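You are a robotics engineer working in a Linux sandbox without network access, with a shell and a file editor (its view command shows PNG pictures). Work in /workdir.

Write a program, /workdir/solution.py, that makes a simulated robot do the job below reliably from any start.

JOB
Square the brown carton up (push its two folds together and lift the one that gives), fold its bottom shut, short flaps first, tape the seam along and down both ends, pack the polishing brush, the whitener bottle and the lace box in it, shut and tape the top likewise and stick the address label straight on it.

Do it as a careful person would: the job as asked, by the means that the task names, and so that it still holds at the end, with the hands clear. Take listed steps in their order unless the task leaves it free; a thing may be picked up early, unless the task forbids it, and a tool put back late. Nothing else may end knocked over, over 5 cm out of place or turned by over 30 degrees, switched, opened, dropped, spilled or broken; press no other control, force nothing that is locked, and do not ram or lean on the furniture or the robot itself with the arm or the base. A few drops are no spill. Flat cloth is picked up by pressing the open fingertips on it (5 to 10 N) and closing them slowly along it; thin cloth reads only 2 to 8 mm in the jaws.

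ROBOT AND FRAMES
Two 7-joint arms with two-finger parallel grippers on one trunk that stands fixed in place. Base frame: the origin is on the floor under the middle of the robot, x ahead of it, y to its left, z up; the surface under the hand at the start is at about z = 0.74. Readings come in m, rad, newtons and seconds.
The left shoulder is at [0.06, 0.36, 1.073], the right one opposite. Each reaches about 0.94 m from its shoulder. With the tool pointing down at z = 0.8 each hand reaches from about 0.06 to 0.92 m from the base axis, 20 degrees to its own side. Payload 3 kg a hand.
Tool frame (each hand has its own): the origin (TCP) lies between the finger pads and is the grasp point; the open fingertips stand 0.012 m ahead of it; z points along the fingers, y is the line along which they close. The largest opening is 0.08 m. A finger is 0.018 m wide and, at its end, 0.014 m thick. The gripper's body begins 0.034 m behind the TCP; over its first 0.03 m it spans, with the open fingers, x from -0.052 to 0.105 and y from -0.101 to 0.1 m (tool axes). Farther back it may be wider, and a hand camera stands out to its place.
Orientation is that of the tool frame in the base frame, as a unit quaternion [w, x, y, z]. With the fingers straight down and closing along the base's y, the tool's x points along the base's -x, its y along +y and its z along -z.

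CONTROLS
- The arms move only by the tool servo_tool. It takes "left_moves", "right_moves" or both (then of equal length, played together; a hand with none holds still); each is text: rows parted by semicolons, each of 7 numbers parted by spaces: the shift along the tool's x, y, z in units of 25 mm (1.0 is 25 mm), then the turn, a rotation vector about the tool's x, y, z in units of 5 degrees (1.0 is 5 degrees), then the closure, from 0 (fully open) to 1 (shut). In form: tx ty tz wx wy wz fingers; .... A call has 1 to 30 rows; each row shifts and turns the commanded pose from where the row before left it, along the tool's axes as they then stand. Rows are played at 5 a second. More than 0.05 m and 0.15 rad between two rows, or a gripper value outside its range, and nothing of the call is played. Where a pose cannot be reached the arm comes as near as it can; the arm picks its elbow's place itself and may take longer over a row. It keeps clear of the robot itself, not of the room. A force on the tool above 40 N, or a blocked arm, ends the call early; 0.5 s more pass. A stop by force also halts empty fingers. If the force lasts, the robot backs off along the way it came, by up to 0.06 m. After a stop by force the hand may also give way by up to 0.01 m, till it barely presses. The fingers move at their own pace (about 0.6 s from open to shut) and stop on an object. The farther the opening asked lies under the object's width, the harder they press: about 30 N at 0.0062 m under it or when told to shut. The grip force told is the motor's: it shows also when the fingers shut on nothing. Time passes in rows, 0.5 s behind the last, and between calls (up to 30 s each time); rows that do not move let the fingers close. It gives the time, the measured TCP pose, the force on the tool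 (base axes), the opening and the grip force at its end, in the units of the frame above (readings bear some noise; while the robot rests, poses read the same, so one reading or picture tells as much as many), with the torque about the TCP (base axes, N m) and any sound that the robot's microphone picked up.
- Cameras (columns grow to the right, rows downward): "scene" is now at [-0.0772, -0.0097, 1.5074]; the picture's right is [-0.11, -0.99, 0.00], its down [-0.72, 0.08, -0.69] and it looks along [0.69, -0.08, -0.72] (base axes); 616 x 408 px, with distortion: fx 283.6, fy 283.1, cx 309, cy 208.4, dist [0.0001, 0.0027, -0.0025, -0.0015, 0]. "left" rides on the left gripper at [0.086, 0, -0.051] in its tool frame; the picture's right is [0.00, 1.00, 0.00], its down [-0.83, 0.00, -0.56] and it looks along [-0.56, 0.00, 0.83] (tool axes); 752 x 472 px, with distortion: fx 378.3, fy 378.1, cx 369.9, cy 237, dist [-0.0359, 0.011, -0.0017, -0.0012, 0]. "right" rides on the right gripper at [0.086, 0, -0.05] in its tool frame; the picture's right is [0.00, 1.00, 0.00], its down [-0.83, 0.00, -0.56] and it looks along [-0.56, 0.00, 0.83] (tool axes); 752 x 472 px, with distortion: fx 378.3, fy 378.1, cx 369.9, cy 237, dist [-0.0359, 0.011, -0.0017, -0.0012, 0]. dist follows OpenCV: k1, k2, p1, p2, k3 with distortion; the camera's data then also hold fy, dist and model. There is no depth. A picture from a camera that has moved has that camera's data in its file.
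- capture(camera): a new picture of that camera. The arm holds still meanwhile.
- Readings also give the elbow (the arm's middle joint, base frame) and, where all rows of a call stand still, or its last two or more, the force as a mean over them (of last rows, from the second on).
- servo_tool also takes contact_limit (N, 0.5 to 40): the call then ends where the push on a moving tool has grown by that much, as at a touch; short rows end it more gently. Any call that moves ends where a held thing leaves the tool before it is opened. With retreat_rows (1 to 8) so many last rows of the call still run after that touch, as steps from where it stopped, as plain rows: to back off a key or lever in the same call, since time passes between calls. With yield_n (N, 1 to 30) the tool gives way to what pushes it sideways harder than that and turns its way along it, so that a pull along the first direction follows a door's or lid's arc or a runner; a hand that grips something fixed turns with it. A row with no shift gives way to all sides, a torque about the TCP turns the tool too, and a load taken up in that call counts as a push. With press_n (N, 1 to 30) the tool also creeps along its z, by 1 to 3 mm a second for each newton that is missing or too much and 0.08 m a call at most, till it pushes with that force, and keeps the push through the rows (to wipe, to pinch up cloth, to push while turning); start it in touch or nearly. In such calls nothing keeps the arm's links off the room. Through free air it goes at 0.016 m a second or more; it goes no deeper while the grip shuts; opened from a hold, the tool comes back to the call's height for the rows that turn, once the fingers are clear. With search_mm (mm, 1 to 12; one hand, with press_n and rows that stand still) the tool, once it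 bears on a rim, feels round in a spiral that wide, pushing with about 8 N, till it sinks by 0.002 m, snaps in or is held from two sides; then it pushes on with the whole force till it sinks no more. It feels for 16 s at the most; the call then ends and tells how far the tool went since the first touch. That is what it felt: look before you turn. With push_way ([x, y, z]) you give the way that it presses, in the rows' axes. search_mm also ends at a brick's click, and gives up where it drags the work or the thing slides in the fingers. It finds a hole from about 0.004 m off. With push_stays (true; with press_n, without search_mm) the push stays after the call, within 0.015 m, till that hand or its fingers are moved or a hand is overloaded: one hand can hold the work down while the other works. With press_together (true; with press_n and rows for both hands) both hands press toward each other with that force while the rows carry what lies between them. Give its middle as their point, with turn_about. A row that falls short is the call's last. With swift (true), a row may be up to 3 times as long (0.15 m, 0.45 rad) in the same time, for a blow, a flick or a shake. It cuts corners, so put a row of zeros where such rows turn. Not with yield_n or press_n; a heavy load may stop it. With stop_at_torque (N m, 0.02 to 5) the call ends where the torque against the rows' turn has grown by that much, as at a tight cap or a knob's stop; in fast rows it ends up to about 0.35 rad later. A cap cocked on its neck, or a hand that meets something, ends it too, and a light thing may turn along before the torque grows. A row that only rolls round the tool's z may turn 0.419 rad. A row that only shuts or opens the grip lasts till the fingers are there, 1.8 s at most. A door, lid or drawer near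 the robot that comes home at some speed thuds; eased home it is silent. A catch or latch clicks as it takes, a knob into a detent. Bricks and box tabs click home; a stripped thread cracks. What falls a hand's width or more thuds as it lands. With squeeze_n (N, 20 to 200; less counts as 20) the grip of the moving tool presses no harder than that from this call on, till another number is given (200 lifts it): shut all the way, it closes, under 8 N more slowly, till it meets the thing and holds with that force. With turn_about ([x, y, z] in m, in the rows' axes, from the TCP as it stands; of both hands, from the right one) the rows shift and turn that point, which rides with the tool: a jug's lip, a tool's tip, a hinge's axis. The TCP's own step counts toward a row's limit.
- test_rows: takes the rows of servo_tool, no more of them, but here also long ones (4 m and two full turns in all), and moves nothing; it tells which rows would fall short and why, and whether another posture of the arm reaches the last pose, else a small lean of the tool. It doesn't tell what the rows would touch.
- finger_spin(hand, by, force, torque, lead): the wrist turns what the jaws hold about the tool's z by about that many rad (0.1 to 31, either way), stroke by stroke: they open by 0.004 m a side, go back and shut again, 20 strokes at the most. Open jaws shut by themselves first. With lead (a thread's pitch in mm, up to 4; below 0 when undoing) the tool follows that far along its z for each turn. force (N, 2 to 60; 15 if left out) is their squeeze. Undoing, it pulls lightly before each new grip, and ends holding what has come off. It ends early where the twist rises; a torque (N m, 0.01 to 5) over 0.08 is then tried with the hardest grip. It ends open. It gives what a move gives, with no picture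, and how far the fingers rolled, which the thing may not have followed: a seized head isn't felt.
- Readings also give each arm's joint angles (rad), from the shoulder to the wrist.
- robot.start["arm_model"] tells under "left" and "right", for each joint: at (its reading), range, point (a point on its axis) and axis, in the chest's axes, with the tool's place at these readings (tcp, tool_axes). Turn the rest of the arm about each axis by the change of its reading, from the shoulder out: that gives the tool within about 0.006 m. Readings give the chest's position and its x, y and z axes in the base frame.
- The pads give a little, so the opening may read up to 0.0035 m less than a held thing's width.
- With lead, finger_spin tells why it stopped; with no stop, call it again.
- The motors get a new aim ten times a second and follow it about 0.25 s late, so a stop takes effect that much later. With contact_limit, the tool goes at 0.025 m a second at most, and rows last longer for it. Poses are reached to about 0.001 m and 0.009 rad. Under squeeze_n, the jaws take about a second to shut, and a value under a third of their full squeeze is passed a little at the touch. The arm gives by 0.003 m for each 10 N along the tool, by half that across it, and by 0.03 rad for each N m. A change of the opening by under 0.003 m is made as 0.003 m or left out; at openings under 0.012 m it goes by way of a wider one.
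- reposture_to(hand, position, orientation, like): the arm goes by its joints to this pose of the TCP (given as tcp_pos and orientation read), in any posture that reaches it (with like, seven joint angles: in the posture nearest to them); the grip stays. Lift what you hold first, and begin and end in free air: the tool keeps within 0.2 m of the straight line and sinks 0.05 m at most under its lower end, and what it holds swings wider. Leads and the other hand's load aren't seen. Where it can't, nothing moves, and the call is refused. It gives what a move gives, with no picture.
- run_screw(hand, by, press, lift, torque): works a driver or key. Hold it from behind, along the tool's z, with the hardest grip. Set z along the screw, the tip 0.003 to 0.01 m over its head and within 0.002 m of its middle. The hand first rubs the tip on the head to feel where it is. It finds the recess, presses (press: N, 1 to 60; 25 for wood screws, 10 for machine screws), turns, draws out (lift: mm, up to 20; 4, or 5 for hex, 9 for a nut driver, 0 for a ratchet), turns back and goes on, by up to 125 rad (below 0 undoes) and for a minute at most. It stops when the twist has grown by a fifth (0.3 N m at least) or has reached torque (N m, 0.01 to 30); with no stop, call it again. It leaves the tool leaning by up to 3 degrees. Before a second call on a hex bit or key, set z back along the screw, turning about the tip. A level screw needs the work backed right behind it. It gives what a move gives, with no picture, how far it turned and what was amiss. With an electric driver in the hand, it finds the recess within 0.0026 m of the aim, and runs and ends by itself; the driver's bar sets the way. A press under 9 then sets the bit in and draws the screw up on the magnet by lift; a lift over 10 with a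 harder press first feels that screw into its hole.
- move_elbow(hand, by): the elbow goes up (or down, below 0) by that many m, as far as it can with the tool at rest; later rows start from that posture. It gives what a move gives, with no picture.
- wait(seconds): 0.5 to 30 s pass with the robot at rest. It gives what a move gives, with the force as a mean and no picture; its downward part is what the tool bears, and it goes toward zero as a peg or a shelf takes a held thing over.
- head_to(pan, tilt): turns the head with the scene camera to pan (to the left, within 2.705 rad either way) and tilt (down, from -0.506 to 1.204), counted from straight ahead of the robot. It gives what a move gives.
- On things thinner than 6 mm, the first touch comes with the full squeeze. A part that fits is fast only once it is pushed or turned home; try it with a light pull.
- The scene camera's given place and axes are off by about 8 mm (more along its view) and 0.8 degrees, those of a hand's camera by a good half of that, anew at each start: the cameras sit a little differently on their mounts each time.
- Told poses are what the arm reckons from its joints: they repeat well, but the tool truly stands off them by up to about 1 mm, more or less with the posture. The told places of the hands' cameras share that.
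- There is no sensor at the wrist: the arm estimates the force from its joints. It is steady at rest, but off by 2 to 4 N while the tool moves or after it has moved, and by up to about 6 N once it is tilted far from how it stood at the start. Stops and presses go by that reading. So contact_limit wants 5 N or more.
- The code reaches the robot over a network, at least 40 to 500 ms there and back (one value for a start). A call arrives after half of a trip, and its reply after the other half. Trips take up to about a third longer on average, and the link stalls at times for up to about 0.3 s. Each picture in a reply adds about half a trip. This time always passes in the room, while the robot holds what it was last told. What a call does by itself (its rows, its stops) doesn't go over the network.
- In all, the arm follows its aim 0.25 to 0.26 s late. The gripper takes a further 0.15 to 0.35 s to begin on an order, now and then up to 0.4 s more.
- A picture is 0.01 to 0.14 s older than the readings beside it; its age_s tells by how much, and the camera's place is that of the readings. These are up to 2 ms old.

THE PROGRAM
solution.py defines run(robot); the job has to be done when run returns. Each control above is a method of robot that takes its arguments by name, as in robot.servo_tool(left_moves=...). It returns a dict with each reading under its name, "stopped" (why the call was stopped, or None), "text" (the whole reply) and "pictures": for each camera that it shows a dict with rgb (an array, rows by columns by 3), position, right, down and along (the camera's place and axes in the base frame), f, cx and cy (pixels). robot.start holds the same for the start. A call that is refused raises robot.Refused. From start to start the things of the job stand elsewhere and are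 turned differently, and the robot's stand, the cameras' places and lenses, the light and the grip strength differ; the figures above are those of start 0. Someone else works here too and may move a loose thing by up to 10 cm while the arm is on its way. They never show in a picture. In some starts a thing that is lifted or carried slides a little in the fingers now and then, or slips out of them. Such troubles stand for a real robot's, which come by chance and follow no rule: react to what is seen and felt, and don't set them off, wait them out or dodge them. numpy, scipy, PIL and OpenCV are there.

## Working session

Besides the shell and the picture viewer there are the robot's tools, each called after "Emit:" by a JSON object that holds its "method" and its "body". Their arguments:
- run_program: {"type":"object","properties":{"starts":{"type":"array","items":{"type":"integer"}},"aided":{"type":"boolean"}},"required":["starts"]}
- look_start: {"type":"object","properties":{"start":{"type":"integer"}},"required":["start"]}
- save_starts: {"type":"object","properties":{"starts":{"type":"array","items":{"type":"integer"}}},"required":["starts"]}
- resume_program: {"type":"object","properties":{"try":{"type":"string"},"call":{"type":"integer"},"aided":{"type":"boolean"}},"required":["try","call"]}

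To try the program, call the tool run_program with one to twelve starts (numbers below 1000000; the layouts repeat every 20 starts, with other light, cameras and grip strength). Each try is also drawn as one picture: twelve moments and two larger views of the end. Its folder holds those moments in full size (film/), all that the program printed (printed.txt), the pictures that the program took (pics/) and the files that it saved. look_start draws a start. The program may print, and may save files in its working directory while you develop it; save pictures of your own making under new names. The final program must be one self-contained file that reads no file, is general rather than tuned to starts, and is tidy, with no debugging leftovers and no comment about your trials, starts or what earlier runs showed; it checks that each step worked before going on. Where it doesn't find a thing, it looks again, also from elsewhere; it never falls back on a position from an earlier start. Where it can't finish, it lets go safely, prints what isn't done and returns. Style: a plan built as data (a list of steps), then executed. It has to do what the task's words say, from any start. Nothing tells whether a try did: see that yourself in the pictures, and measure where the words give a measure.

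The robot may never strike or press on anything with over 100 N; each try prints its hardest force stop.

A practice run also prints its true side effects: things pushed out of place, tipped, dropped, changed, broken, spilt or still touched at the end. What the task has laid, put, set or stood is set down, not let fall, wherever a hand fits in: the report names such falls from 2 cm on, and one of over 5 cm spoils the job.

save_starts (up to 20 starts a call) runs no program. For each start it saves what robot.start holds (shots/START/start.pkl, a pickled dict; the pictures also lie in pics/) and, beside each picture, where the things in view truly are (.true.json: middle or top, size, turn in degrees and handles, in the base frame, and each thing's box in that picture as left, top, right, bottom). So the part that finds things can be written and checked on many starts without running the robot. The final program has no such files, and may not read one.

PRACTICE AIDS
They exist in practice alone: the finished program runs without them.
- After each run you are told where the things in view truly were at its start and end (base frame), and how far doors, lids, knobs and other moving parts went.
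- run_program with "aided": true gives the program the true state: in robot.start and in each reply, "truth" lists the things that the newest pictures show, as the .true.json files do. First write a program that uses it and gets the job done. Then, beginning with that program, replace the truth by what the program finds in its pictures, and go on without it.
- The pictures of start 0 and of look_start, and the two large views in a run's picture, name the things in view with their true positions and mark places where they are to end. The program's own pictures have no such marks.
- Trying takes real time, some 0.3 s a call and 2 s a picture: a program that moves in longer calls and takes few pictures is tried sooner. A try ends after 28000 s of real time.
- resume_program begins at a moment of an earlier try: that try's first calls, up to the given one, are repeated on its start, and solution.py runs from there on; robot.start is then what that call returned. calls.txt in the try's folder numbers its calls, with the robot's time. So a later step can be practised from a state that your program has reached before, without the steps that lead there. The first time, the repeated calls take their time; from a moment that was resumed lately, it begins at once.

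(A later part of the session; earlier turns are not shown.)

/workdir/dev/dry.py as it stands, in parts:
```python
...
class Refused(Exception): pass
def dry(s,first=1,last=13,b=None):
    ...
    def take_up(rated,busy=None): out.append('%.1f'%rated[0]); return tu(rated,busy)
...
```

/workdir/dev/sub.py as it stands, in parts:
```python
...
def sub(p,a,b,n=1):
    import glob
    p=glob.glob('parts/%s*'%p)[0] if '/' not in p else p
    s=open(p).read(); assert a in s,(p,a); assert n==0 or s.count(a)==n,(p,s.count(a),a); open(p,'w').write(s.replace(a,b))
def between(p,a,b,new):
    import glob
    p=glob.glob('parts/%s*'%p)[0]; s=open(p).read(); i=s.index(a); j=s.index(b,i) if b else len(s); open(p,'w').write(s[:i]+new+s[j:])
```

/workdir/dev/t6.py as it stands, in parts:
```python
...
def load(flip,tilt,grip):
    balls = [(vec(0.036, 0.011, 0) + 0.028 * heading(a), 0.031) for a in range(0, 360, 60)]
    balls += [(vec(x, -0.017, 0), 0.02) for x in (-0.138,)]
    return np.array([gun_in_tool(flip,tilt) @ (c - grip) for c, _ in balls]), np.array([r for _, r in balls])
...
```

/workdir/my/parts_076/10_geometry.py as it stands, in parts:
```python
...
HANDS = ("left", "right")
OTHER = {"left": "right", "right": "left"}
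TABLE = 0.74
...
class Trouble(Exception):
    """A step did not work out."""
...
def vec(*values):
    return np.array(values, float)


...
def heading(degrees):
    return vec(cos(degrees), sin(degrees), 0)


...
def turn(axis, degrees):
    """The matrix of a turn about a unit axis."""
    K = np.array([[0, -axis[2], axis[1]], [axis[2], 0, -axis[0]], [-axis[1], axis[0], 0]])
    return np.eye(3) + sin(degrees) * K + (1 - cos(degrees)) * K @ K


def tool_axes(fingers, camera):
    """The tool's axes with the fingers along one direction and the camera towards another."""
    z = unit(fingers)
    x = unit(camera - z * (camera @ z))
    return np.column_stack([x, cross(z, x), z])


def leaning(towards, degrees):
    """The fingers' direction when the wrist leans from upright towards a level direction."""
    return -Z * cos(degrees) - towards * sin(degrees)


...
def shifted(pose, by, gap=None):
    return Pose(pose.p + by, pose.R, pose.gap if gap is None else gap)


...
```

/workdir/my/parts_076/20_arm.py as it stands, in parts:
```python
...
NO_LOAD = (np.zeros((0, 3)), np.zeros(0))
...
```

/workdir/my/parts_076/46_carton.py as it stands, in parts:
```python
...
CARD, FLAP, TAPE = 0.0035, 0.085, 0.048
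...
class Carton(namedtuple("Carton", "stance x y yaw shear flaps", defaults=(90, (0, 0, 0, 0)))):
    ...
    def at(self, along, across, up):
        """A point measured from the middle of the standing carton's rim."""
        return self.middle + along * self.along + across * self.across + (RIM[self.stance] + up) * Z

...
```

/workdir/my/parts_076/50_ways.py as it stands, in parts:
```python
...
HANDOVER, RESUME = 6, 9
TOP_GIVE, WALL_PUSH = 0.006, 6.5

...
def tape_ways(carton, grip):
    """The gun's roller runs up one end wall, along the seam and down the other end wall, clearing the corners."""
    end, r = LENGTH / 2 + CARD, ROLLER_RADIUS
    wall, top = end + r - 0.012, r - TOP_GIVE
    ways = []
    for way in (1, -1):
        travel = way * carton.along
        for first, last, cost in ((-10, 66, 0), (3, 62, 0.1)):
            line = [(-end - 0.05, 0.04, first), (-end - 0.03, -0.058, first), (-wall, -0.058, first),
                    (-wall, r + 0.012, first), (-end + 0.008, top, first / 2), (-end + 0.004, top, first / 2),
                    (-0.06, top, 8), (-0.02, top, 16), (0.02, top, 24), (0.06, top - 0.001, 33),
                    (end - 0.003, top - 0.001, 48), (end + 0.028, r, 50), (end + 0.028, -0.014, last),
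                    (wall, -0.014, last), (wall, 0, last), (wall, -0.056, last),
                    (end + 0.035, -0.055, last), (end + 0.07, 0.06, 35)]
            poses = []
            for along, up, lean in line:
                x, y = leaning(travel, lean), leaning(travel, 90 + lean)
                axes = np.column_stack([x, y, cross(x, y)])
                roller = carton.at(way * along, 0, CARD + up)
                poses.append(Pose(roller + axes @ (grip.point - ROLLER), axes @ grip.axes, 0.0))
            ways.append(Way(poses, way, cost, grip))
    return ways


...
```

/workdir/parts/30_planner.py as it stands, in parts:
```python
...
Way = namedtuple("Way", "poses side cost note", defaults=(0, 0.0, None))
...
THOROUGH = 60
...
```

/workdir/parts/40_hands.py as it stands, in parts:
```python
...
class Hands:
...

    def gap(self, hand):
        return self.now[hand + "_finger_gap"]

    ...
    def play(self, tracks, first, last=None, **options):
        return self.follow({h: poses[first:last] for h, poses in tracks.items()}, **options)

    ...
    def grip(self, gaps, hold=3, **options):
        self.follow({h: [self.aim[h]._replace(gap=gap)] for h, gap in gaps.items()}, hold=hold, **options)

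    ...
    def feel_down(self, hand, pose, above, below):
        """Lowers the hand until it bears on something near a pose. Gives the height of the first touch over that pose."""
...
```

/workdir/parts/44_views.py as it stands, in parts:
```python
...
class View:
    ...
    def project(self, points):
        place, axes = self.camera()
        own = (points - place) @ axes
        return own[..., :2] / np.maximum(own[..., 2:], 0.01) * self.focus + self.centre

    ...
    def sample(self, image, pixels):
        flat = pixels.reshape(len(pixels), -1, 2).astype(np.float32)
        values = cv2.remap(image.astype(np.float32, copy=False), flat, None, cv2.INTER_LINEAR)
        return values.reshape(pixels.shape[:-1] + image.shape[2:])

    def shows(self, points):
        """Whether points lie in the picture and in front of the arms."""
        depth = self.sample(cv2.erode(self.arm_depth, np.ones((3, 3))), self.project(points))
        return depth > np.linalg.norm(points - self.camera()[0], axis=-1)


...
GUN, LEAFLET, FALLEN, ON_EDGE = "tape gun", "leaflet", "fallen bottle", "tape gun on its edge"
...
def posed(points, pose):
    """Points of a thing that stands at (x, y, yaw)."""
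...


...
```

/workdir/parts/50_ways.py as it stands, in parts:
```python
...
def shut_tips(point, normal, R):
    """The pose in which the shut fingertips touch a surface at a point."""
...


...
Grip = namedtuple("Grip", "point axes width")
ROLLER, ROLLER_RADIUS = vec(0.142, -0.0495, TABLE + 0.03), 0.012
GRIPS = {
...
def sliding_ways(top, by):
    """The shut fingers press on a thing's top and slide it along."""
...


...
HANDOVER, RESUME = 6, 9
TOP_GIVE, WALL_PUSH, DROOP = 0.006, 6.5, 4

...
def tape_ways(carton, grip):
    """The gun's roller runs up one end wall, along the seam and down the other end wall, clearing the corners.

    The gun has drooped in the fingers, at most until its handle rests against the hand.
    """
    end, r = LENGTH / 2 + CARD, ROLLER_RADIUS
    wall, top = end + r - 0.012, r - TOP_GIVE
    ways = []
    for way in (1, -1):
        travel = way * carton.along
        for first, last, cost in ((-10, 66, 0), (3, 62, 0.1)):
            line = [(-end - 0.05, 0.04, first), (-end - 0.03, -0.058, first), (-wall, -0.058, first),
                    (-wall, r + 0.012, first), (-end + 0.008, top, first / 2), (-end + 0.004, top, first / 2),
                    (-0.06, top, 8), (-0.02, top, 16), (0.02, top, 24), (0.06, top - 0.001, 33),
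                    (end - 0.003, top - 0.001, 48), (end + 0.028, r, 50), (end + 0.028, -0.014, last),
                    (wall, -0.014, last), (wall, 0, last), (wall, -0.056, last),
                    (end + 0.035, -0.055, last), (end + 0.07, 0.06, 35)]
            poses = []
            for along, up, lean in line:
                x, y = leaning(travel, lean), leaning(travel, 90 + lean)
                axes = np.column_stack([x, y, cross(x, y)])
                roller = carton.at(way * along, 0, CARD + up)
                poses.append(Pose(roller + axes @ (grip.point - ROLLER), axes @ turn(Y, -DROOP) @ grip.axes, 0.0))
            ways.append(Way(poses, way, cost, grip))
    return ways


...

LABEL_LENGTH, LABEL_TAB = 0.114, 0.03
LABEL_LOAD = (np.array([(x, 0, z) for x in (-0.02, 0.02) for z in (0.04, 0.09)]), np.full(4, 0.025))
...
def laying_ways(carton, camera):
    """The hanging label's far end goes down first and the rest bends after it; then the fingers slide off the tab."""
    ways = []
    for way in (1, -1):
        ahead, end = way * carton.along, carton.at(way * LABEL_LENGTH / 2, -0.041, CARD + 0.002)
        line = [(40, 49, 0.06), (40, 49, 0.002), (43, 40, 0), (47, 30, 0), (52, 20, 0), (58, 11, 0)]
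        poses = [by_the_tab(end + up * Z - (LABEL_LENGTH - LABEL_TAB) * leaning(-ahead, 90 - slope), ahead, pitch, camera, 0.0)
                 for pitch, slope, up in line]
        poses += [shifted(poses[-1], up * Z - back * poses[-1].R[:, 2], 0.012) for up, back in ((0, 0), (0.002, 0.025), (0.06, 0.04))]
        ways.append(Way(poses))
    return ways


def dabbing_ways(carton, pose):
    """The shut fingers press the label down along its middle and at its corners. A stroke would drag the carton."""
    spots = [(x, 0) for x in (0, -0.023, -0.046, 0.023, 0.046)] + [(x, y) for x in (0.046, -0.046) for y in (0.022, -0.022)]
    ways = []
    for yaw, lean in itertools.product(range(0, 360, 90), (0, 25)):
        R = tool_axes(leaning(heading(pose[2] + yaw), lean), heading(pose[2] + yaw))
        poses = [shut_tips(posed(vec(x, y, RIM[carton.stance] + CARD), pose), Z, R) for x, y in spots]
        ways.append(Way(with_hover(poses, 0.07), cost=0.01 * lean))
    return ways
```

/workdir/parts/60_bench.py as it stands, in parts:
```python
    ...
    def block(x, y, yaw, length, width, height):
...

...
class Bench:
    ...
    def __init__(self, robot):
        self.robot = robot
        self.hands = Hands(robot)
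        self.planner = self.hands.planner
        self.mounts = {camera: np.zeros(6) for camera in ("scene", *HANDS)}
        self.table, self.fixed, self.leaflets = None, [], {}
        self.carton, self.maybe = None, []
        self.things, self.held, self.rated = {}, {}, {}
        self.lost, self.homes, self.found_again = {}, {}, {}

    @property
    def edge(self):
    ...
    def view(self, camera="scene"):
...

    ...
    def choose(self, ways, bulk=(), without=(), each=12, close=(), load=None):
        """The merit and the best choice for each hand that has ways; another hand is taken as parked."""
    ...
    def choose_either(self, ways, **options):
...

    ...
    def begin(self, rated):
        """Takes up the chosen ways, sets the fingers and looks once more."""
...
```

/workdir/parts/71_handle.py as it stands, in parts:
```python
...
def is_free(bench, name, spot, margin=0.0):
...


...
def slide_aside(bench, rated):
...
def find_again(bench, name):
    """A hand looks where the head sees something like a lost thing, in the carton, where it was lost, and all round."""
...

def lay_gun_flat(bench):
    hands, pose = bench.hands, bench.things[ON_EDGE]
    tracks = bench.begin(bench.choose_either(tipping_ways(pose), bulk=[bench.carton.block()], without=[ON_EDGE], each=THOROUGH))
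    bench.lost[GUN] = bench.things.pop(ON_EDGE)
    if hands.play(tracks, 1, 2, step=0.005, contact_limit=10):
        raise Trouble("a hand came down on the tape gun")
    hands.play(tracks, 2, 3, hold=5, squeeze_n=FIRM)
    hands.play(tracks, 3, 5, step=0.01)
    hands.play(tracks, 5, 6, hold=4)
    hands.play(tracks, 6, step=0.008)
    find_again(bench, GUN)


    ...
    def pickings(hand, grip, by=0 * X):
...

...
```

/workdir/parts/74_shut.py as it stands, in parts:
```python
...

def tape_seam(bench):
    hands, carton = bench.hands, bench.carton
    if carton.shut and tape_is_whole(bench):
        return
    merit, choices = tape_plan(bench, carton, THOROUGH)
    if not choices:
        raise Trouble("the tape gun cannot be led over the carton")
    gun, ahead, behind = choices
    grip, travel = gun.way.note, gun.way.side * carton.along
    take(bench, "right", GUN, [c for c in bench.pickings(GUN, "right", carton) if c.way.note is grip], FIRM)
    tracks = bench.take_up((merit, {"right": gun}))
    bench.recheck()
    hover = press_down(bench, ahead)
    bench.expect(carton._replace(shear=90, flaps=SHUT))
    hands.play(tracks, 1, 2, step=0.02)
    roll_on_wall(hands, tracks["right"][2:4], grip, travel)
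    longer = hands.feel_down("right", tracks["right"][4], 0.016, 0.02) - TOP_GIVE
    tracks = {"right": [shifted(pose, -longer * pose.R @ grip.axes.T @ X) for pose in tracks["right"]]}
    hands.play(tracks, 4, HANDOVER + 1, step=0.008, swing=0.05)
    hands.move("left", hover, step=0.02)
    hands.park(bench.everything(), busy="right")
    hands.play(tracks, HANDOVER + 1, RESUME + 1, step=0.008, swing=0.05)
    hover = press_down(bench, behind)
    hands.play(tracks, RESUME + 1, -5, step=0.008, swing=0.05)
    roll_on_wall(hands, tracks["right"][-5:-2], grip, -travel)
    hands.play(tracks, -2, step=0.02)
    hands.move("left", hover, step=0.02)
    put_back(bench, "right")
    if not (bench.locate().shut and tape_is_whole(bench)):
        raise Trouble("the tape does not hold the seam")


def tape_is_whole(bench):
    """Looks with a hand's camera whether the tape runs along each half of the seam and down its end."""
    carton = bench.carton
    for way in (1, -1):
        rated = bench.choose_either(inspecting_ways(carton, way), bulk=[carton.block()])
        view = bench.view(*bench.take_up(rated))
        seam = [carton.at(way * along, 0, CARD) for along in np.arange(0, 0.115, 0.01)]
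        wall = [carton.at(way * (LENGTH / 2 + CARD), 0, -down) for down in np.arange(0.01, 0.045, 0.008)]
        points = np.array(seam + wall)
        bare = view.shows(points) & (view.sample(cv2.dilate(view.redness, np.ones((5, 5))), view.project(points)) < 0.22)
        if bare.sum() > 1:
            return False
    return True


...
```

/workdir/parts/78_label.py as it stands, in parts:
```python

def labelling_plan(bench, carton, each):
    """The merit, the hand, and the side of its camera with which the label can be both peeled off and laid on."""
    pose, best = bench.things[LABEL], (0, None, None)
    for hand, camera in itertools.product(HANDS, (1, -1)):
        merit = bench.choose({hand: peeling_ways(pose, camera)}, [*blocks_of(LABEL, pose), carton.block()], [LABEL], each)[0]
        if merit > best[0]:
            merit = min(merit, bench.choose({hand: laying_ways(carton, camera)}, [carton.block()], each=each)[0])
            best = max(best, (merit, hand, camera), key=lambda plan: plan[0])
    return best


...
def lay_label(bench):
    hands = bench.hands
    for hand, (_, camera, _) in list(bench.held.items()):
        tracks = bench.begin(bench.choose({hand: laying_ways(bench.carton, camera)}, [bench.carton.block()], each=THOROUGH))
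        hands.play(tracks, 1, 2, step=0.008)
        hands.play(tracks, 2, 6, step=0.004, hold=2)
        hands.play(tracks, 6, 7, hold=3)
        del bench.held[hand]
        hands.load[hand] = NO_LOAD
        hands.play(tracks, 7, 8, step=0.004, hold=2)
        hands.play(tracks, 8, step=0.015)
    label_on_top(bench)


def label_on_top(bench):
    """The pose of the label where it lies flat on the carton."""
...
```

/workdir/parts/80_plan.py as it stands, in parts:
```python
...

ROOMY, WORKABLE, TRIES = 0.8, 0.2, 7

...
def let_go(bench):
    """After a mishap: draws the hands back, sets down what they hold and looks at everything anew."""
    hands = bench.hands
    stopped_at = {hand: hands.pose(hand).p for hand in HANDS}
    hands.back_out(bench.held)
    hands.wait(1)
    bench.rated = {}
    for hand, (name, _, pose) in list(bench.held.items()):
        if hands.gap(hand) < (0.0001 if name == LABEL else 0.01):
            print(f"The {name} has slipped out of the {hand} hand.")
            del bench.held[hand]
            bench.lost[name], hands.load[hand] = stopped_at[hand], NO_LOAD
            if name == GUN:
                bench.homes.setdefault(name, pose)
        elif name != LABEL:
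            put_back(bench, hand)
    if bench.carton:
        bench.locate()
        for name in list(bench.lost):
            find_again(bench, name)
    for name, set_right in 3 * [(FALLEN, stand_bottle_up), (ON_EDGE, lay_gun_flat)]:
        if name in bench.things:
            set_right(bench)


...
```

View /workdir/my/m.png

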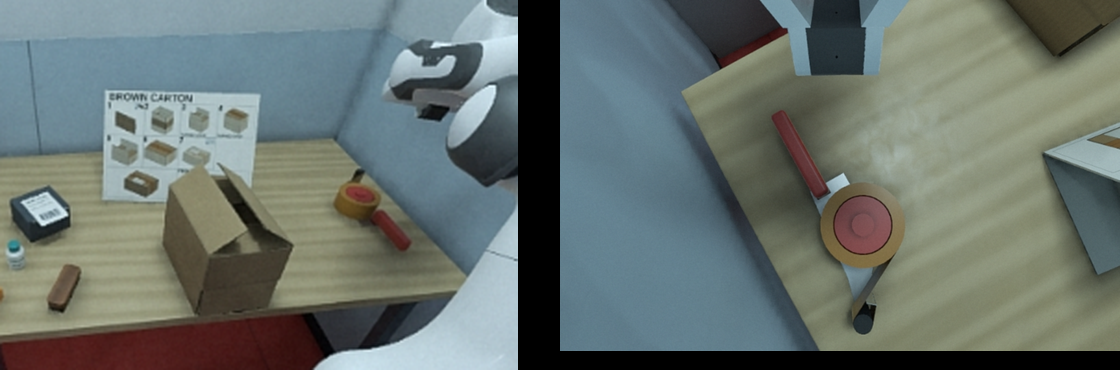

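```bash
cd /workdir; grep -n "FOLDED *=\|FOLDED," parts/*.py | head -3; cat > /tmp/e1.py <<'E'
exec(open('/workdir/dev/sub.py').read())
sub('50','TOP_GIVE, WALL_PUSH, DROOP = 0.006, 6.5, 4','TOP_GIVE, WALL_PUSH = 0.006, 6.5')
sub('50','''clearing the corners.

    The gun has drooped in the fingers, at most until its handle rests against the hand.
    """''','''clearing the corners."""''')
sub('50','axes @ turn(Y, -DROOP) @ grip.axes','axes @ grip.axes')
sub('40','''    def gap(self, hand):''','''    def squeeze(self, hand):
        return self.now[hand + "_grasp_force"]

    def gap(self, hand):''')
sub('60','''        self.lost, self.homes, self.found_again = {}, {}, {}
''','''        self.lost, self.homes, self.found_again = {}, {}, {}
        self.tape_misses = 0
''')
sub('74','''def tape_seam(bench):
''','''def made_up_for(tracks, grip, offset):
    """The tracks for a gun whose roller sits off its place in the hand, by an offset in the gun's axes."""
    return {"right": [shifted(pose, -pose.R @ grip.axes.T @ offset) for pose in tracks["right"]]}


def tape_seam(bench):
    """The gun droops sideways in weak fingers. After a miss it is led a little to one side or the other."""
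''')
sub('74','''    tracks = bench.take_up((merit, {"right": gun}))
''','''    droop = np.interp(hands.squeeze("right"), (18, 27), (0.012, 0)) + (0, -0.006, 0.006)[bench.tape_misses % 3]
    tracks = made_up_for(bench.take_up((merit, {"right": gun})), grip, -droop * Z)
''')
sub('74','''    longer = hands.feel_down("right", tracks["right"][4], 0.016, 0.02) - TOP_GIVE
    tracks = {"right": [shifted(pose, -longer * pose.R @ grip.axes.T @ X) for pose in tracks["right"]]}
''','''    tracks = made_up_for(tracks, grip, (hands.feel_down("right", tracks["right"][4], 0.016, 0.02) - TOP_GIVE) * X)
''')
sub('74','''        raise Trouble("the tape does not hold the seam")''','''        bench.tape_misses += 1
        raise Trouble("the tape does not hold the seam")''')
between('74','''        points = np.array(seam + wall)''','''            return False''','''        points = np.array(seam + wall)[:, None] + np.outer((0, -0.05, 0.05), carton.across)
        redness = view.sample(view.redness, view.project(points))
        if (view.shows(points).all(1) & (redness @ (1, -0.5, -0.5) < 0.06)).any():
''')
sub('74','"""Looks with a hand\'s camera whether the tape runs along each half of the seam and down its end."""','"""Looks with a hand\'s camera whether each half of the seam and its end are redder than the card on both sides."""')
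# label
sub('50','LABEL_LENGTH, LABEL_TAB = 0.114, 0.03','LABEL_LENGTH, LABEL_TAB, LABEL_ACROSS = 0.114, 0.03, -0.041')
sub('50','carton.at(way * LABEL_LENGTH / 2, -0.041, CARD + 0.002)','carton.at(way * LABEL_LENGTH / 2, LABEL_ACROSS, CARD + 0.002)')
sub('50','(52, 20, 0), (58, 11, 0)]','(52, 20, 0), *3 * [(58, 11, 0)]]')
sub('50','''        poses += [shifted(poses[-1], up * Z - back * poses[-1].R[:, 2], 0.012) for up, back in ((0, 0), (0.002, 0.025), (0.06, 0.04))]
        ways.append(Way(poses))
    return ways
''','''        poses += [shifted(poses[-1], up * Z - back * poses[-1].R[:, 2], 0.012)
                  for up, back in ((0, 0), (0.002, 0.025), (0.06, 0.04), (0.06, 0.04))]
        ways.append(Way(poses, way))
    return ways


def pinning_ways(carton):
    """The other hand's shut fingers hold the label's far end down meanwhile, as its glue clings to the fingers too."""
    line = 6 * [(0.125, 0.06)] + [(0.036, 0.018)] + 4 * [(0.036, -0.007)] + [(0.05, 0.07)]
    ways = []
    for way, yaw, (lean, camera) in itertools.product((1, -1), range(-90, 91, 45), ((15, 0), (35, 0), (45, 180), (35, 90), (35, -90))):
        out = way * heading(carton.yaw + yaw)
        R = tool_axes(leaning(out, lean), turn(Z, camera) @ out)
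        ways.append(Way([shut_tips(carton.at(way * along, LABEL_ACROSS, CARD + up), Z, R) for along, up in line], way))
    return ways
''')
sub('78','''def labelling_plan(''','''def laying_plan(bench, carton, hand, camera, each):
    ways = {hand: laying_ways(carton, camera), OTHER[hand]: pinning_ways(carton)}
    return bench.choose(ways, [carton.block()], each=each // 2, load=NO_LOAD)


def labelling_plan(''')
sub('78','bench.choose({hand: laying_ways(carton, camera)}, [carton.block()], each=each)[0]','laying_plan(bench, carton, hand, camera, each)[0]')
between('78','''        tracks = bench.begin(bench.choose({hand: laying_ways''','''    label_on_top(bench)

''','''        tracks = bench.begin(laying_plan(bench, bench.carton, hand, camera, 2 * THOROUGH))
        hands.play(tracks, 1, 2, step=0.008)
        hands.play(tracks, 2, 6, step=0.004)
        hands.play(tracks, 6, 7, step=0.02)
        hands.play(tracks, 7, 8, step=0.003, hold=2)
        hands.play(tracks, 8, 9, hold=3)
        del bench.held[hand]
        hands.load[hand] = NO_LOAD
        hands.play(tracks, 9, 10, step=0.004, hold=2)
        hands.play(tracks, 10, step=0.015)
''')
# gun
sub('71','''def lay_gun_flat(bench):''','''def draw_gun_nearer(bench):
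    """Slides a fallen tape gun towards where it belongs, unless it can be taken where it lies."""
    def handy(by):
        return len({id(choice.way.note) for choice in bench.pickings(GUN, "right", bench.carton, by)})

    pose = bench.things[GUN]
    homeward = vec(*(bench.homes.get(GUN, pose) - pose)[:2], 0)
    for by in (homeward, 0.7 * homeward, 0.4 * homeward):
        if handy(by) > handy(0 * X) and all(is_free(bench, GUN, pose + k * by) for k in (0.3, 0.6, 1)):
            rated = bench.choose_either(sliding_ways(posed(HUB, pose), by), bulk=[bench.carton.block()], without=[GUN])
            if rated[0] > 0.2:
                slide_aside(bench, rated)
                bench.lost[GUN] = bench.things.pop(GUN) + by
                return find_again(bench, GUN)


def lay_gun_flat(bench):''')
sub('50','ROLLER, ROLLER_RADIUS = vec(0.142, -0.0495, TABLE + 0.03), 0.012','HUB, ROLLER, ROLLER_RADIUS = vec(0.036, 0.01, TABLE + 0.058), vec(0.142, -0.0495, TABLE + 0.03), 0.012')
sub('80','3 * [(FALLEN, stand_bottle_up), (ON_EDGE, lay_gun_flat)]:','3 * [(FALLEN, stand_bottle_up), (ON_EDGE, lay_gun_flat)] + [(GUN, draw_gun_nearer)]:')
sub('80','0.8, 0.2, 7','0.8, 0.2, 10')
E
python3 /tmp/e1.py; cat dev/sub.py; sed -n '/^def tape_is_whole/,/^def return_gun/p' parts/74_shut.py; sed -n '/^def lay_label/,/^def label_on_top/p' parts/78_label.py; cat dev/dry.py; cat mk.py
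```

```text
parts/46_carton.py:7:SHUT, FOLDED = (90, 90, 90, 90), 36
import os; os.chdir('/workdir')
def sub(p,a,b,n=1):
    import glob
    p=glob.glob('parts/%s*'%p)[0] if '/' not in p else p
    s=open(p).read(); assert a in s,(p,a); assert n==0 or s.count(a)==n,(p,s.count(a),a); open(p,'w').write(s.replace(a,b))
def between(p,a,b,new):
    import glob
    p=glob.glob('parts/%s*'%p)[0]; s=open(p).read(); i=s.index(a); j=s.index(b,i) if b else len(s); open(p,'w').write(s[:i]+new+s[j:])
def tape_is_whole(bench):
    """Looks with a hand's camera whether each half of the seam and its end are redder than the card on both sides."""
    carton = bench.carton
    for way in (1, -1):
        rated = bench.choose_either(inspecting_ways(carton, way), bulk=[carton.block()])
        view = bench.view(*bench.take_up(rated))
        seam = [carton.at(way * along, 0, CARD) for along in np.arange(0, 0.115, 0.01)]
        wall = [carton.at(way * (LENGTH / 2 + CARD), 0, -down) for down in np.arange(0.01, 0.045, 0.008)]
        points = np.array(seam + wall)[:, None] + np.outer((0, -0.05, 0.05), carton.across)
        redness = view.sample(view.redness, view.project(points))
        if (view.shows(points).all(1) & (redness @ (1, -0.5, -0.5) < 0.06)).any():
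            return False
    return True


def return_gun(bench):
def lay_label(bench):
    hands = bench.hands
    for hand, (_, camera, _) in list(bench.held.items()):
        tracks = bench.begin(laying_plan(bench, bench.carton, hand, camera, 2 * THOROUGH))
        hands.play(tracks, 1, 2, step=0.008)
        hands.play(tracks, 2, 6, step=0.004)
        hands.play(tracks, 6, 7, step=0.02)
        hands.play(tracks, 7, 8, step=0.003, hold=2)
        hands.play(tracks, 8, 9, hold=3)
        del bench.held[hand]
        hands.load[hand] = NO_LOAD
        hands.play(tracks, 9, 10, step=0.004, hold=2)
        hands.play(tracks, 10, step=0.015)
    label_on_top(bench)


def label_on_top(bench):
# dry.py layouts... : the whole plan with kinematics only
exec(open('/workdir/dev/lib.py').read())
import os,io,contextlib
class Refused(Exception): pass
def dry(s,first=1,last=13,b=None):
    b=b or scene(s); H=b.hands; b.robot.Refused=Refused; b.robot.log=open(os.devnull,'w'); out=[]
    Q={h:H.parkings(h)[0] for h in HANDS}
    def fk(h): _,_,p,R=b.planner.arms[h].forward(Q[h][None]); return Pose(p[0],R[0],H.aim[h].gap)
    H.pose=fk; H.posture=lambda h:Q[h]; H.wait=lambda t:None; H.force=lambda h:np.zeros(3)
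    for h in HANDS: H.aim[h]=fk(h)._replace(gap=OPEN)
    def gap(h):
        if H.aim[h].gap>0: return H.aim[h].gap
        if h in b.held: return 0.0003 if b.held[h][0]==LABEL else b.held[h][1].width
        p=H.aim[h].p
        for n,t in b.things.items():
            if n==LABEL:
                if math.dist(p[:2],t[:2])<0.06 and p[2]<1.01 and abs(H.aim[h].R[2,2])<0.8: return 0.0003
            elif math.dist(p[:2],t[:2])<(0.06 if n==GUN else 0.02) and p[2]<0.82: return GRIPS[n][0].width
        return 0.003
    H.gap=gap
    def follow(tracks,step=0.04,swing=0.13,hold=0,**o):
        for goals in zip(*tracks.values()):
            legs={h:(H.aim[h],g,Rotation.from_matrix(H.aim[h].R.T@g.R).as_rotvec()) for h,g in zip(tracks,goals)}
            n=max(math.ceil(max(np.linalg.norm(g.p-a.p)/0.03,np.linalg.norm(w)/0.13,0.5)) for a,g,w in legs.values())
            for k in np.arange(1,n+1)/n:
                H.trail.append(dict(H.aim))
                for h,(a,g,w) in legs.items():
                    P=Pose(a.p+(g.p-a.p)*k,a.R@Rotation.from_rotvec(w*k).as_matrix(),g.gap)
                    q,miss=b.planner.arms[h].solve(Q[h][None],P.p[None],P.R[None],4)
                    if miss[0]>0.003: H.fail({h:Q[h]},h+' out of reach')
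                    Q[h]=q[0]; H.aim[h]=P
                room=min(H.rooms(h,Q[h][None],Q[OTHER[h]],[]).min() for h in HANDS)
                if room<-0.015: H.fail({h:Q[h] for h in tracks},'meets the robot %.3f'%room)
        return False
    def swing(h,end,pose=None,halvings=1): Q[h]=end; H.aim[h]=(pose or fk(h))._replace(gap=H.aim[h].gap); return True
    H.follow=follow; H.swing=swing; H.feel_down=lambda h,pose,a,bl:(follow({h:[pose]}),0.006*(abs(pose.R[2,2])<0.8))[1]
    def locate(): H.park(b.everything()); b.maybe=[b.carton]; return b.carton
    b.locate=locate; b.recheck=lambda:None; b.view=lambda c='scene':None
    b.sight=lambda v,n,near=None,seen=0:Sighting(b.things[n].copy(),None,None,None,1,1)
    tu=b.take_up
    def take_up(rated,busy=None): out.append('%.1f'%rated[0]); return tu(rated,busy)
    b.take_up=take_up
    g=globals()
    def check_tape(bench):
        for way in (1,-1): bench.take_up(bench.choose_either(inspecting_ways(bench.carton,way),bulk=[bench.carton.block()]))
        return True
    def press_down(bench,choice):
        H.grip({'left':choice.way.poses[0].gap}); hover,*down=bench.take_up((choice.merit,{'left':choice}),busy='right')['left']; H.move('left',*down); return hover
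    g.setdefault('_slide_free',slide_aside); H.rehearse=lambda t:None; H.torque=lambda h:np.zeros(3)
    def slide(bench,rated):
        P=next(iter(rated[1].values())).way.poses; g['_slide_free'](bench,rated); name=min((n for n in GOODS if n in b.things),key=lambda n:math.dist(b.things[n][:2],P[1].p[:2]))
        b.things[name]=b.things[name]+(P[2].p-P[1].p)*(1,1,0); out.append('slid')
    g.update(tape_is_whole=check_tape,press_down=press_down,slide_aside=slide,label_on_top=lambda bench:vec(*bench.locate().at(0,-0.041,0)[:2],bench.carton.yaw))
    t00=time.process_time(); ok=True
    for k,(text,acts) in list(enumerate(PLAN))[first:last]:
        def wrapd(act):
            def f(b):
                c=b.carton; t0=time.process_time(); act(b); name=getattr(act,'__name__',None) or act.func.__name__
                if name in('make_room','slide_clear','true_up') and c is not b.carton: out.append('@(%.2f %.2f %.0f)'%(b.carton.x,b.carton.y,wrap(b.carton.yaw,180)))
                if time.process_time()-t0>15: out.append('%ds'%(time.process_time()-t0))
            return f
        out.append('|%d'%k); buf=io.StringIO()
        with contextlib.redirect_stdout(buf): ok=carry_out(b,text,[wrapd(a) for a in acts])
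        if buf.getvalue(): out.append(str([l.split(': ',1)[-1][:44] for l in buf.getvalue().strip().split('\n')][:3]))
        if not ok: break
        pickle.dump(plain({a:v for a,v in vars(b).items() if a in('mounts','table','fixed','carton','maybe','things','held','homes')}),open(f'/workdir/my/dry{s}_{k+1}.pkl','wb'))
    # the weakest merit of each step only
    line=[];low=None
    for w in out:
        if w[0].isdigit() and w[-1]!='s': low=min(low or 9,float(w))
        else:
            if w[0]=='|' and low is not None: line.append('%.1f'%low); low=None
            line.append(w)
    print(s,'OK' if ok else 'FAIL','%ds'%(time.process_time()-t00),' '.join(line).replace('| ','|'),low,flush=True)
def dried(s,k):
    b=scene(s); vars(b).update(unplain(pickle.load(open(f'/workdir/my/dry{s}_{k}.pkl','rb')))); return b
if __name__=='__main__':
    for s in sys.argv[1:]:
        s,k,e=(s+'::').split(':')[:3]
        dry(int(s),int(k or 1),int(e or 13),b=dried(int(s),int(k)) if k and k!='1' else None)
#!/usr/bin/env python3
# mk.py [from RUN] FIRST LAST [retry] [extra.py] : development solution.py
import sys,glob,re,py_compile,os
os.chdir('/workdir'); a=sys.argv[1:]; state='None'
if a[0]=='from':
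    run=glob.glob('runs/%s*'%a[1])[0]; a=a[2:]
    state=open(glob.glob(run+'/**/state%02d.txt'%int(a[0]),recursive=True)[0]).read(); t=eval(state)['t']
    L=[l for l in open(run+'/calls.txt') if re.search(r'(?<![\d.])%s(?!\d)'%re.escape('%.1f'%t),l[:40])]
    print(run,t,[l[:60] for l in L])
src=''.join(open(f).read() for f in sorted(glob.glob('parts/[0-8]*.py')))+open('dev/run.py').read()
src+='\nFIRST,LAST,RETRY=%s,%s,%s\nSTATE=%s\n'%(a[0],a[1],'retry' in a,state)
for x in a[2:]:
    if x.endswith('.py'): src+=open(x).read()
open('solution.py','w').write(src); py_compile.compile('solution.py',doraise=True)
```

```bash
cd /workdir; cat > /tmp/e2.py <<'E'
exec(open('/workdir/dev/sub.py').read())
sub('71','''    pose = bench.things[GUN]
    homeward = vec(*(bench.homes.get(GUN, pose) - pose)[:2], 0)
    for by in (homeward, 0.7 * homeward, 0.4 * homeward):
''','''    pose = bench.things[GUN]
    for share in (1, 0.7, 0.4) if GUN in bench.homes else ():
        by = share * vec(*(bench.homes[GUN] - pose)[:2], 0)
''')
sub('dev/dry.py','H.torque=lambda h:np.zeros(3)','H.torque=lambda h:np.zeros(3); H.squeeze=lambda h:22')
E
python3 /tmp/e2.py; cat dev/bg.sh; dev/bg.sh dev/dry.py $(for s in $(seq 0 19); do echo $s:10:12; done); sleep 100; cat my/bg.txt
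```

```text
#!/bin/bash
# bg.sh script args... : two at a time, output in my/bg.txt
export OMP_NUM_THREADS=1 OPENBLAS_NUM_THREADS=1; f=$1; shift; : > /workdir/my/bg.txt
printf '%s\n' ${@:-$(seq 0 19)} | xargs -P2 -I{} sh -c "timeout 1500 python3 $f {} >> /workdir/my/bg.txt 2>&1 || echo {} TIMEOUT/CRASH >> /workdir/my/bg.txt"; sort -s -n -k1,1 /workdir/my/bg.txt
0 OK 7s |10 0.7 |11 1.3
1 OK 8s |10 0.7 |11 1.3
2 OK 6s |10 0.7 |11 1.3
3 OK 6s |10 0.7 |11 1.3
4 OK 6s |10 0.7 |11 1.3
5 OK 5s |10 0.7 |11 1.2
6 OK 6s |10 0.6 |11 1.3
7 OK 6s |10 0.7 |11 1.3
8 OK 6s |10 0.7 |11 1.2
9 OK 58s |10 @(0.45 -0.16 10) 53s 0.6 |11 1.3
10 OK 7s |10 0.5 |11 1.3
11 OK 4s |10 0.4 |11 1.3
12 OK 6s |10 0.7 |11 1.3
13 OK 9s |10 0.5 |11 1.3
14 OK 9s |10 0.6 |11 1.3
15 OK 9s |10 0.7 |11 1.3
16 OK 10s |10 0.7 |11 1.2
17 OK 12s |10 0.6 |11 1.3
18 OK 10s |10 0.7 |11 1.2
19 OK 33s |10 @(0.61 -0.20 -10) 29s 0.7 |11 1.2
0 OK 7s |10 0.7 |11 1.3
1 OK 8s |10 0.7 |11 1.3
3 OK 6s |10 0.7 |11 1.3
2 OK 6s |10 0.7 |11 1.3
5 OK 5s |10 0.7 |11 1.2
4 OK 6s |10 0.7 |11 1.3
6 OK 6s |10 0.6 |11 1.3
7 OK 6s |10 0.7 |11 1.3
8 OK 6s |10 0.7 |11 1.2
10 OK 7s |10 0.5 |11 1.3
11 OK 4s |10 0.4 |11 1.3
12 OK 6s |10 0.7 |11 1.3
13 OK 9s |10 0.5 |11 1.3
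14 OK 9s |10 0.6 |11 1.3
9 OK 58s |10 @(0.45 -0.16 10) 53s 0.6 |11 1.3
15 OK 9s |10 0.7 |11 1.3
16 OK 10s |10 0.7 |11 1.2
17 OK 12s |10 0.6 |11 1.3
18 OK 10s |10 0.7 |11 1.2
19 OK 33s |10 @(0.61 -0.20 -10) 29s 0.7 |11 1.2
```

```bash
cd /workdir; ./mk.py from 083_start98 10 13 retry
```

```text
runs/083_start98 991.5 ['473 991.5 s reposture_to\n']
```

Emit:
{"method": "resume_program", "body": {"try": "083_start98", "call": 474, "aided": true}}

```text
start 98: the program ran to its end; ended at 1111 s after 55 calls; force stops 0; side effects: none; picture: runs/084_start98/film.png
truly, at the start (base frame, m): polishing brush middle [0.334, 0.103, 0.759], turned 120.0 degrees; brown carton inside top [0.363, -0.164, 0.828], turned -65.0 degrees; whitener bottle middle [0.447, 0.268, 0.775], turned 162.0 degrees; lace box middle [0.351, 0.233, 0.755], turned 151.0 degrees; address label middle [0.571, 0.114, 0.815], turned -96.0 degrees; label feeder middle [0.597, 0.112, 0.777], turned -96.0 degrees; brown carton back wall middle [0.474, -0.3, 0.752], turned to 178.0 degrees (shut 90.0, open 0.0); brown carton back top flap middle [0.559, -0.261, 0.752], turned to 0.0 degrees (shut 90.0, open 0.0); brown carton back bottom flap middle [0.389, -0.339, 0.752], turned to 0.0 degrees (shut 90.0, open 0.0); leaflet middle [0.751, -0.227, 0.873], turned -86.0 degrees; steel rod middle [0.455, 0.402, 0.762], turned 0.0 degrees; brown carton front top flap middle [0.489, -0.107, 0.742], turned to 0.0 degrees (shut 90.0, open 0.0); brown carton left wall middle [0.389, -0.114, 0.749], turned to 2.0 degrees (shut 90.0, open 0.0); steel rod middle [0.455, 0.436, 0.762], turned 0.0 degrees; brown carton left top flap middle [0.471, -0.076, 0.749], turned to 0.0 degrees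 (shut 90.0, open 0.0); brown carton front bottom flap middle [0.318, -0.185, 0.742], turned to 0.0 degrees (shut 90.0, open 0.0)
truly, at the end (base frame, m): brown carton middle [0.373, -0.153, 0.792], turned 51.0 degrees; address label middle [0.408, -0.184, 0.845], turned -39.0 degrees
truly, parts that move: brown carton back wall turns from 90 (shut) to 0 (open) degrees: 178 at the start, 46.1 to 178 on the way, 91.9 at the end; brown carton back top flap turns from 90 (shut) to 0 (open) degrees: 0 at the start, -1.5 to 90.4 on the way, 90.3 at the end; brown carton back bottom flap turns from 90 (shut) to 0 (open) degrees: 0 at the start, -6.9 to 90.3 on the way, 90 at the end; brown carton front top flap turns from 90 (shut) to 0 (open) degrees: 0 at the start, -0.8 to 90.6 on the way, 90.5 at the end; brown carton left wall turns from 90 (shut) to 0 (open) degrees: 2 at the start, 2 to 133.9 on the way, 88.1 at the end; brown carton left top flap turns from 90 (shut) to 0 (open) degrees: 0 at the start, -1.8 to 163 on the way, 98.9 at the end; brown carton front bottom flap turns from 90 (shut) to 0 (open) degrees: 0 at the start, 0 to 90.5 on the way, 90 at the end; brown carton left bottom flap turns from 90 (shut) to 0 (open) degrees: 0 at the start, -0.3 to 158.7 on the way, 89.7 at the end
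ALL DONE upright 0.4429 -0.2088 yaw -128.4 sh 90.0 fl [90. 90. 90. 90.] | [0.373, -0.153, 0.792] 51.0/90
```

```bash
cd /workdir
awk '/^## 10 lay_label/{n++} n==1' runs/084_start98/log.txt | awk '/^#= 10 lay_label/{print; exit} {print}' | grep -v reposture | sed -E 's/ T\[[^]]*\]//; s/_moves//g' | cut -c1-220 | tail -14; grep -n -E "^(75[0-9]|7[6-9][0-9])\." runs/083_start99/log.txt | sed -E 's/l p\[[^]]*\] F\[[^]]*\] g[^ ]* r/r/; s/ T\[[^]]*\]//' | cut -c1-170 | head -24; grep -E " 7[5-8][0-9]\.[0-9] s" runs/083_start99/calls.txt | tr '\n' ';'
```

```text
1025.2 test_rows {'left': 11, 'right': 11} l pNone FNone g0.0/0 r pNone FNone g0.0/0  ['every row is in reach']
1026.9 servo_tool {'left': 3, 'right': 3} l p[0.3965, -0.1985, 0.9883] F[-0.8, 0.9, 0.5] g0.2/38 r p[0.4922, -0.0814, 0.9203] F[0.0, -2.4, -1.3] g0.0/28 []
1026.9 capture {'camera': 'scene'}  [0.373, -0.152, 0.792] 51.0/90 RTF=93 FTF=90 BTF=90 LTF=99 LW=88 BBF=90
1029.3 servo_tool {'left': 8, 'right': 8} l p[0.3965, -0.1983, 0.9294] F[-0.6, 1.1, 0.4] g0.2/38 r p[0.4922, -0.0814, 0.9203] F[0.0, -2.3, -1.3] g0.0/28 []
1033.0 servo_tool {'left': 15, 'right': 15} l p[0.3833, -0.2148, 0.8864] F[0.5, 0.9, 0.5] g0.2/38 r p[0.4922, -0.0815, 0.9203] F[-0.1, -2.6, -1.2] g0.0/28 []
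1034.6 servo_tool {'left': 5, 'right': 5} l p[0.3833, -0.2148, 0.8862] F[0.4, 1.4, 0.6] g0.2/38 r p[0.4357, -0.1502, 0.8784] F[0.3, -2.3, 0.3] g0.0/28 []
1037.4 servo_tool {'left': 11, 'right': 11} l p[0.3834, -0.2148, 0.8865] F[1.8, 0.2, 0.5] g0.2/38 r p[0.4356, -0.1499, 0.8599] F[-4.3, -8.4, 22.7] g0.0/28 []
1039.2 servo_tool {'left': 4, 'right': 4} l p[0.383, -0.2147, 0.8868] F[-0.1, 1.7, 1.6] g12.2/0 r p[0.4357, -0.1499, 0.8599] F[-4.0, -8.3, 22.5] g0.0/28 []
1041.6 servo_tool {'left': 9, 'right': 9} l p[0.3749, -0.2245, 0.9095] F[0.2, 1.3, -0.4] g12.2/0 r p[0.4358, -0.1498, 0.8599] F[-3.8, -8.0, 22.4] g0.0/28 []
1044.5 servo_tool {'left': 11, 'right': 11} l p[0.3702, -0.2307, 0.9799] F[0.6, 1.7, 0.4] g12.2/0 r p[0.445, -0.1387, 0.9304] F[0.1, -2.9, 0.9] g0.0/28 []
OTHER POSTURE [ 0.56  0.02 -0.14  1.82 -0.28  1.46 -1.39] [0.614, 0.017, -0.195, 1.822, -0.279, 1.454, -1.398]
1055.5 capture {'camera': 'scene'}  [0.373, -0.152, 0.792] 51.0/90 
1055.5 capture {'camera': 'scene'}  [0.373, -0.152, 0.792] 51.0/90 
#= 10 lay_label t=1056 real 55 cpu 3 upright 0.4426 -0.2081 yaw -128.3 sh 90.0 fl [90. 90. 90. 90.] | [0.373, -0.152, 0.792] 51.0/90  
379:750.1 servo_tool {'right_moves': 12} r p[0.3448, -0.374, 1.1488] F[-4.3, 2.7, -5.2] g22.4/31 []
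380:751.4 servo_tool {'left_moves': 3} r p[0.3452, -0.3739, 1.1488] F[-4.3, 2.9, -5.1] g22.4/31 []
381:754.0 reposture_to {'hand': 'right'} r p[0.4857, -0.6355, 1.2214] F[-2.3, 1.9, -3.5] g22.0/31  []
382:755.9 reposture_to {'hand': 'right'} r p[0.6037, -0.7018, 1.1098] F[-2.3, 1.8, -5.1] g22.0/31  []
384:757.6 reposture_to {'hand': 'right'} r p[0.6843, -0.7027, 0.9678] F[1.0, 5.0, 1.8] g0.0/24  ['heard: thud', 'stopped (right hand): the held thing left the tool; the c
386:757.6 capture {'camera': 'scene'}  [0.62, -0.442, 0.876] 6.0/90 BBF=54 LBF=93 FBF=54 RBF=94 LW=88
388:758.9 servo_tool {'left_moves': 1, 'right_moves': 1} r p[0.6808, -0.7075, 0.9609] F[-1.1, 1.5, -0.5] g0.0/24 []
389:760.6 wait {'seconds': 1} r p[0.6808, -0.7074, 0.9609] F[-1.2, 1.5, -0.7] g0.0/24  []
391:763.2 reposture_to {'hand': 'right'} r p[0.661, -0.6867, 1.3791] F[-1.8, 3.1, 1.4] g0.0/24  []
392:765.4 reposture_to {'hand': 'right'} r p[0.3611, -0.5919, 1.3219] F[-1.6, 3.2, 2.2] g0.0/24  []
393:767.6 reposture_to {'hand': 'right'} r p[0.3994, -0.5201, 1.22] F[-1.1, 2.2, -0.1] g0.0/24  []
394:769.8 reposture_to {'hand': 'left'} r p[0.3993, -0.5208, 1.2203] F[-2.2, 2.5, 0.5] g0.0/24  []
395:772.1 reposture_to {'hand': 'left'} r p[0.3993, -0.5207, 1.2204] F[-2.5, 2.7, 0.4] g0.0/24  []
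396:772.1 capture {'camera': 'scene'}  [0.62, -0.442, 0.876] 6.0/90 FBF=54 LBF=93 LW=88 BBF=54
397:772.1 capture {'camera': 'scene'}  [0.62, -0.442, 0.876] 6.0/90 FBF=54 LBF=93 LW=88 BBF=54
398:775.4 reposture_to {'hand': 'right'} r p[0.4074, -0.5543, 1.212] F[-1.3, 3.4, 0.1] g0.0/24  []
399:777.6 reposture_to {'hand': 'right'} r p[0.3822, -0.5307, 1.1772] F[-1.5, 2.5, 1.3] g0.0/24  []
401:779.8 reposture_to {'hand': 'right'} r p[0.5353, -0.6484, 1.1602] F[-1.2, 2.0, -1.1] g0.0/24  []
402:782.1 reposture_to {'hand': 'right'} r p[0.6493, -0.7837, 1.0758] F[-0.8, 1.9, 0.4] g0.0/24  []
403:783.9 reposture_to {'hand': 'right'} r p[0.7249, -0.8104, 1.076] F[-0.9, 2.2, 0.7] g0.0/24  []
404:784.8 reposture_to {'hand': 'left'} r p[0.7247, -0.811, 1.0756] F[-0.9, 2.1, 0.7] g0.0/24  []
405:784.8 capture {'camera': 'right'}  [0.62, -0.442, 0.876] 6.0/90 FBF=54
410:784.8 capture {'camera': 'scene'}  [0.62, -0.442, 0.876] 6.0/90 FBF=54
412:792.9 servo_tool {'left_moves': 1, 'right_moves': 1} r p[0.7247, -0.811, 1.0756] F[-0.8, 2.2, 0.8] g0.0/24 []
329 750.1 s servo_tool;330 751.4 s servo_tool;331 754.0 s reposture_to;332 755.9 s reposture_to;333 757.6 s reposture_to;334 757.9 s capture;335 758.9 s servo_tool;336 760.6 s wait;337 763.2 s reposture_to;338 765.4 s reposture_to;339 767.6 s reposture_to;340 769.8 s reposture_to;341 772.1 s reposture_to;342 772.4 s capture;343 773.4 s capture;344 775.4 s reposture_to;345 777.6 s reposture_to;346 779.8 s reposture_to;347 782.1 s reposture_to;348 783.9 s reposture_to;349 784.8 s reposture_to;350 785.0 s capture;
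```

```bash
cd /workdir; python3 - <<'E'
exec(open('/workdir/dev/sub.py').read())
sub('50','4 * [(0.036, -0.007)]','4 * [(0.036, -0.004)]')
E
cat > dev/x50.py <<'E'

_restore=restore
def restore(robot,S):
    b=_restore(robot,S); H=b.hands
    for h in HANDS: H.aim[h]=H.pose(h)
    b.carton=b.carton._replace(x=0.6107,y=-0.3565,yaw=4.5,flaps=(54,89,54,89)); b.maybe=[b.carton]
    b.homes[GUN]=b.things.pop(GUN); b.lost[GUN]=vec(0.68,-0.70,0.96)
    let_go(b); print(b.things[GUN],b.homes[GUN])
    return b
E
./mk.py from 083_start99 3 13 retry dev/x50.py
```

```text
runs/083_start99 352.3 ['138 352.3 s reposture_to\n']
```

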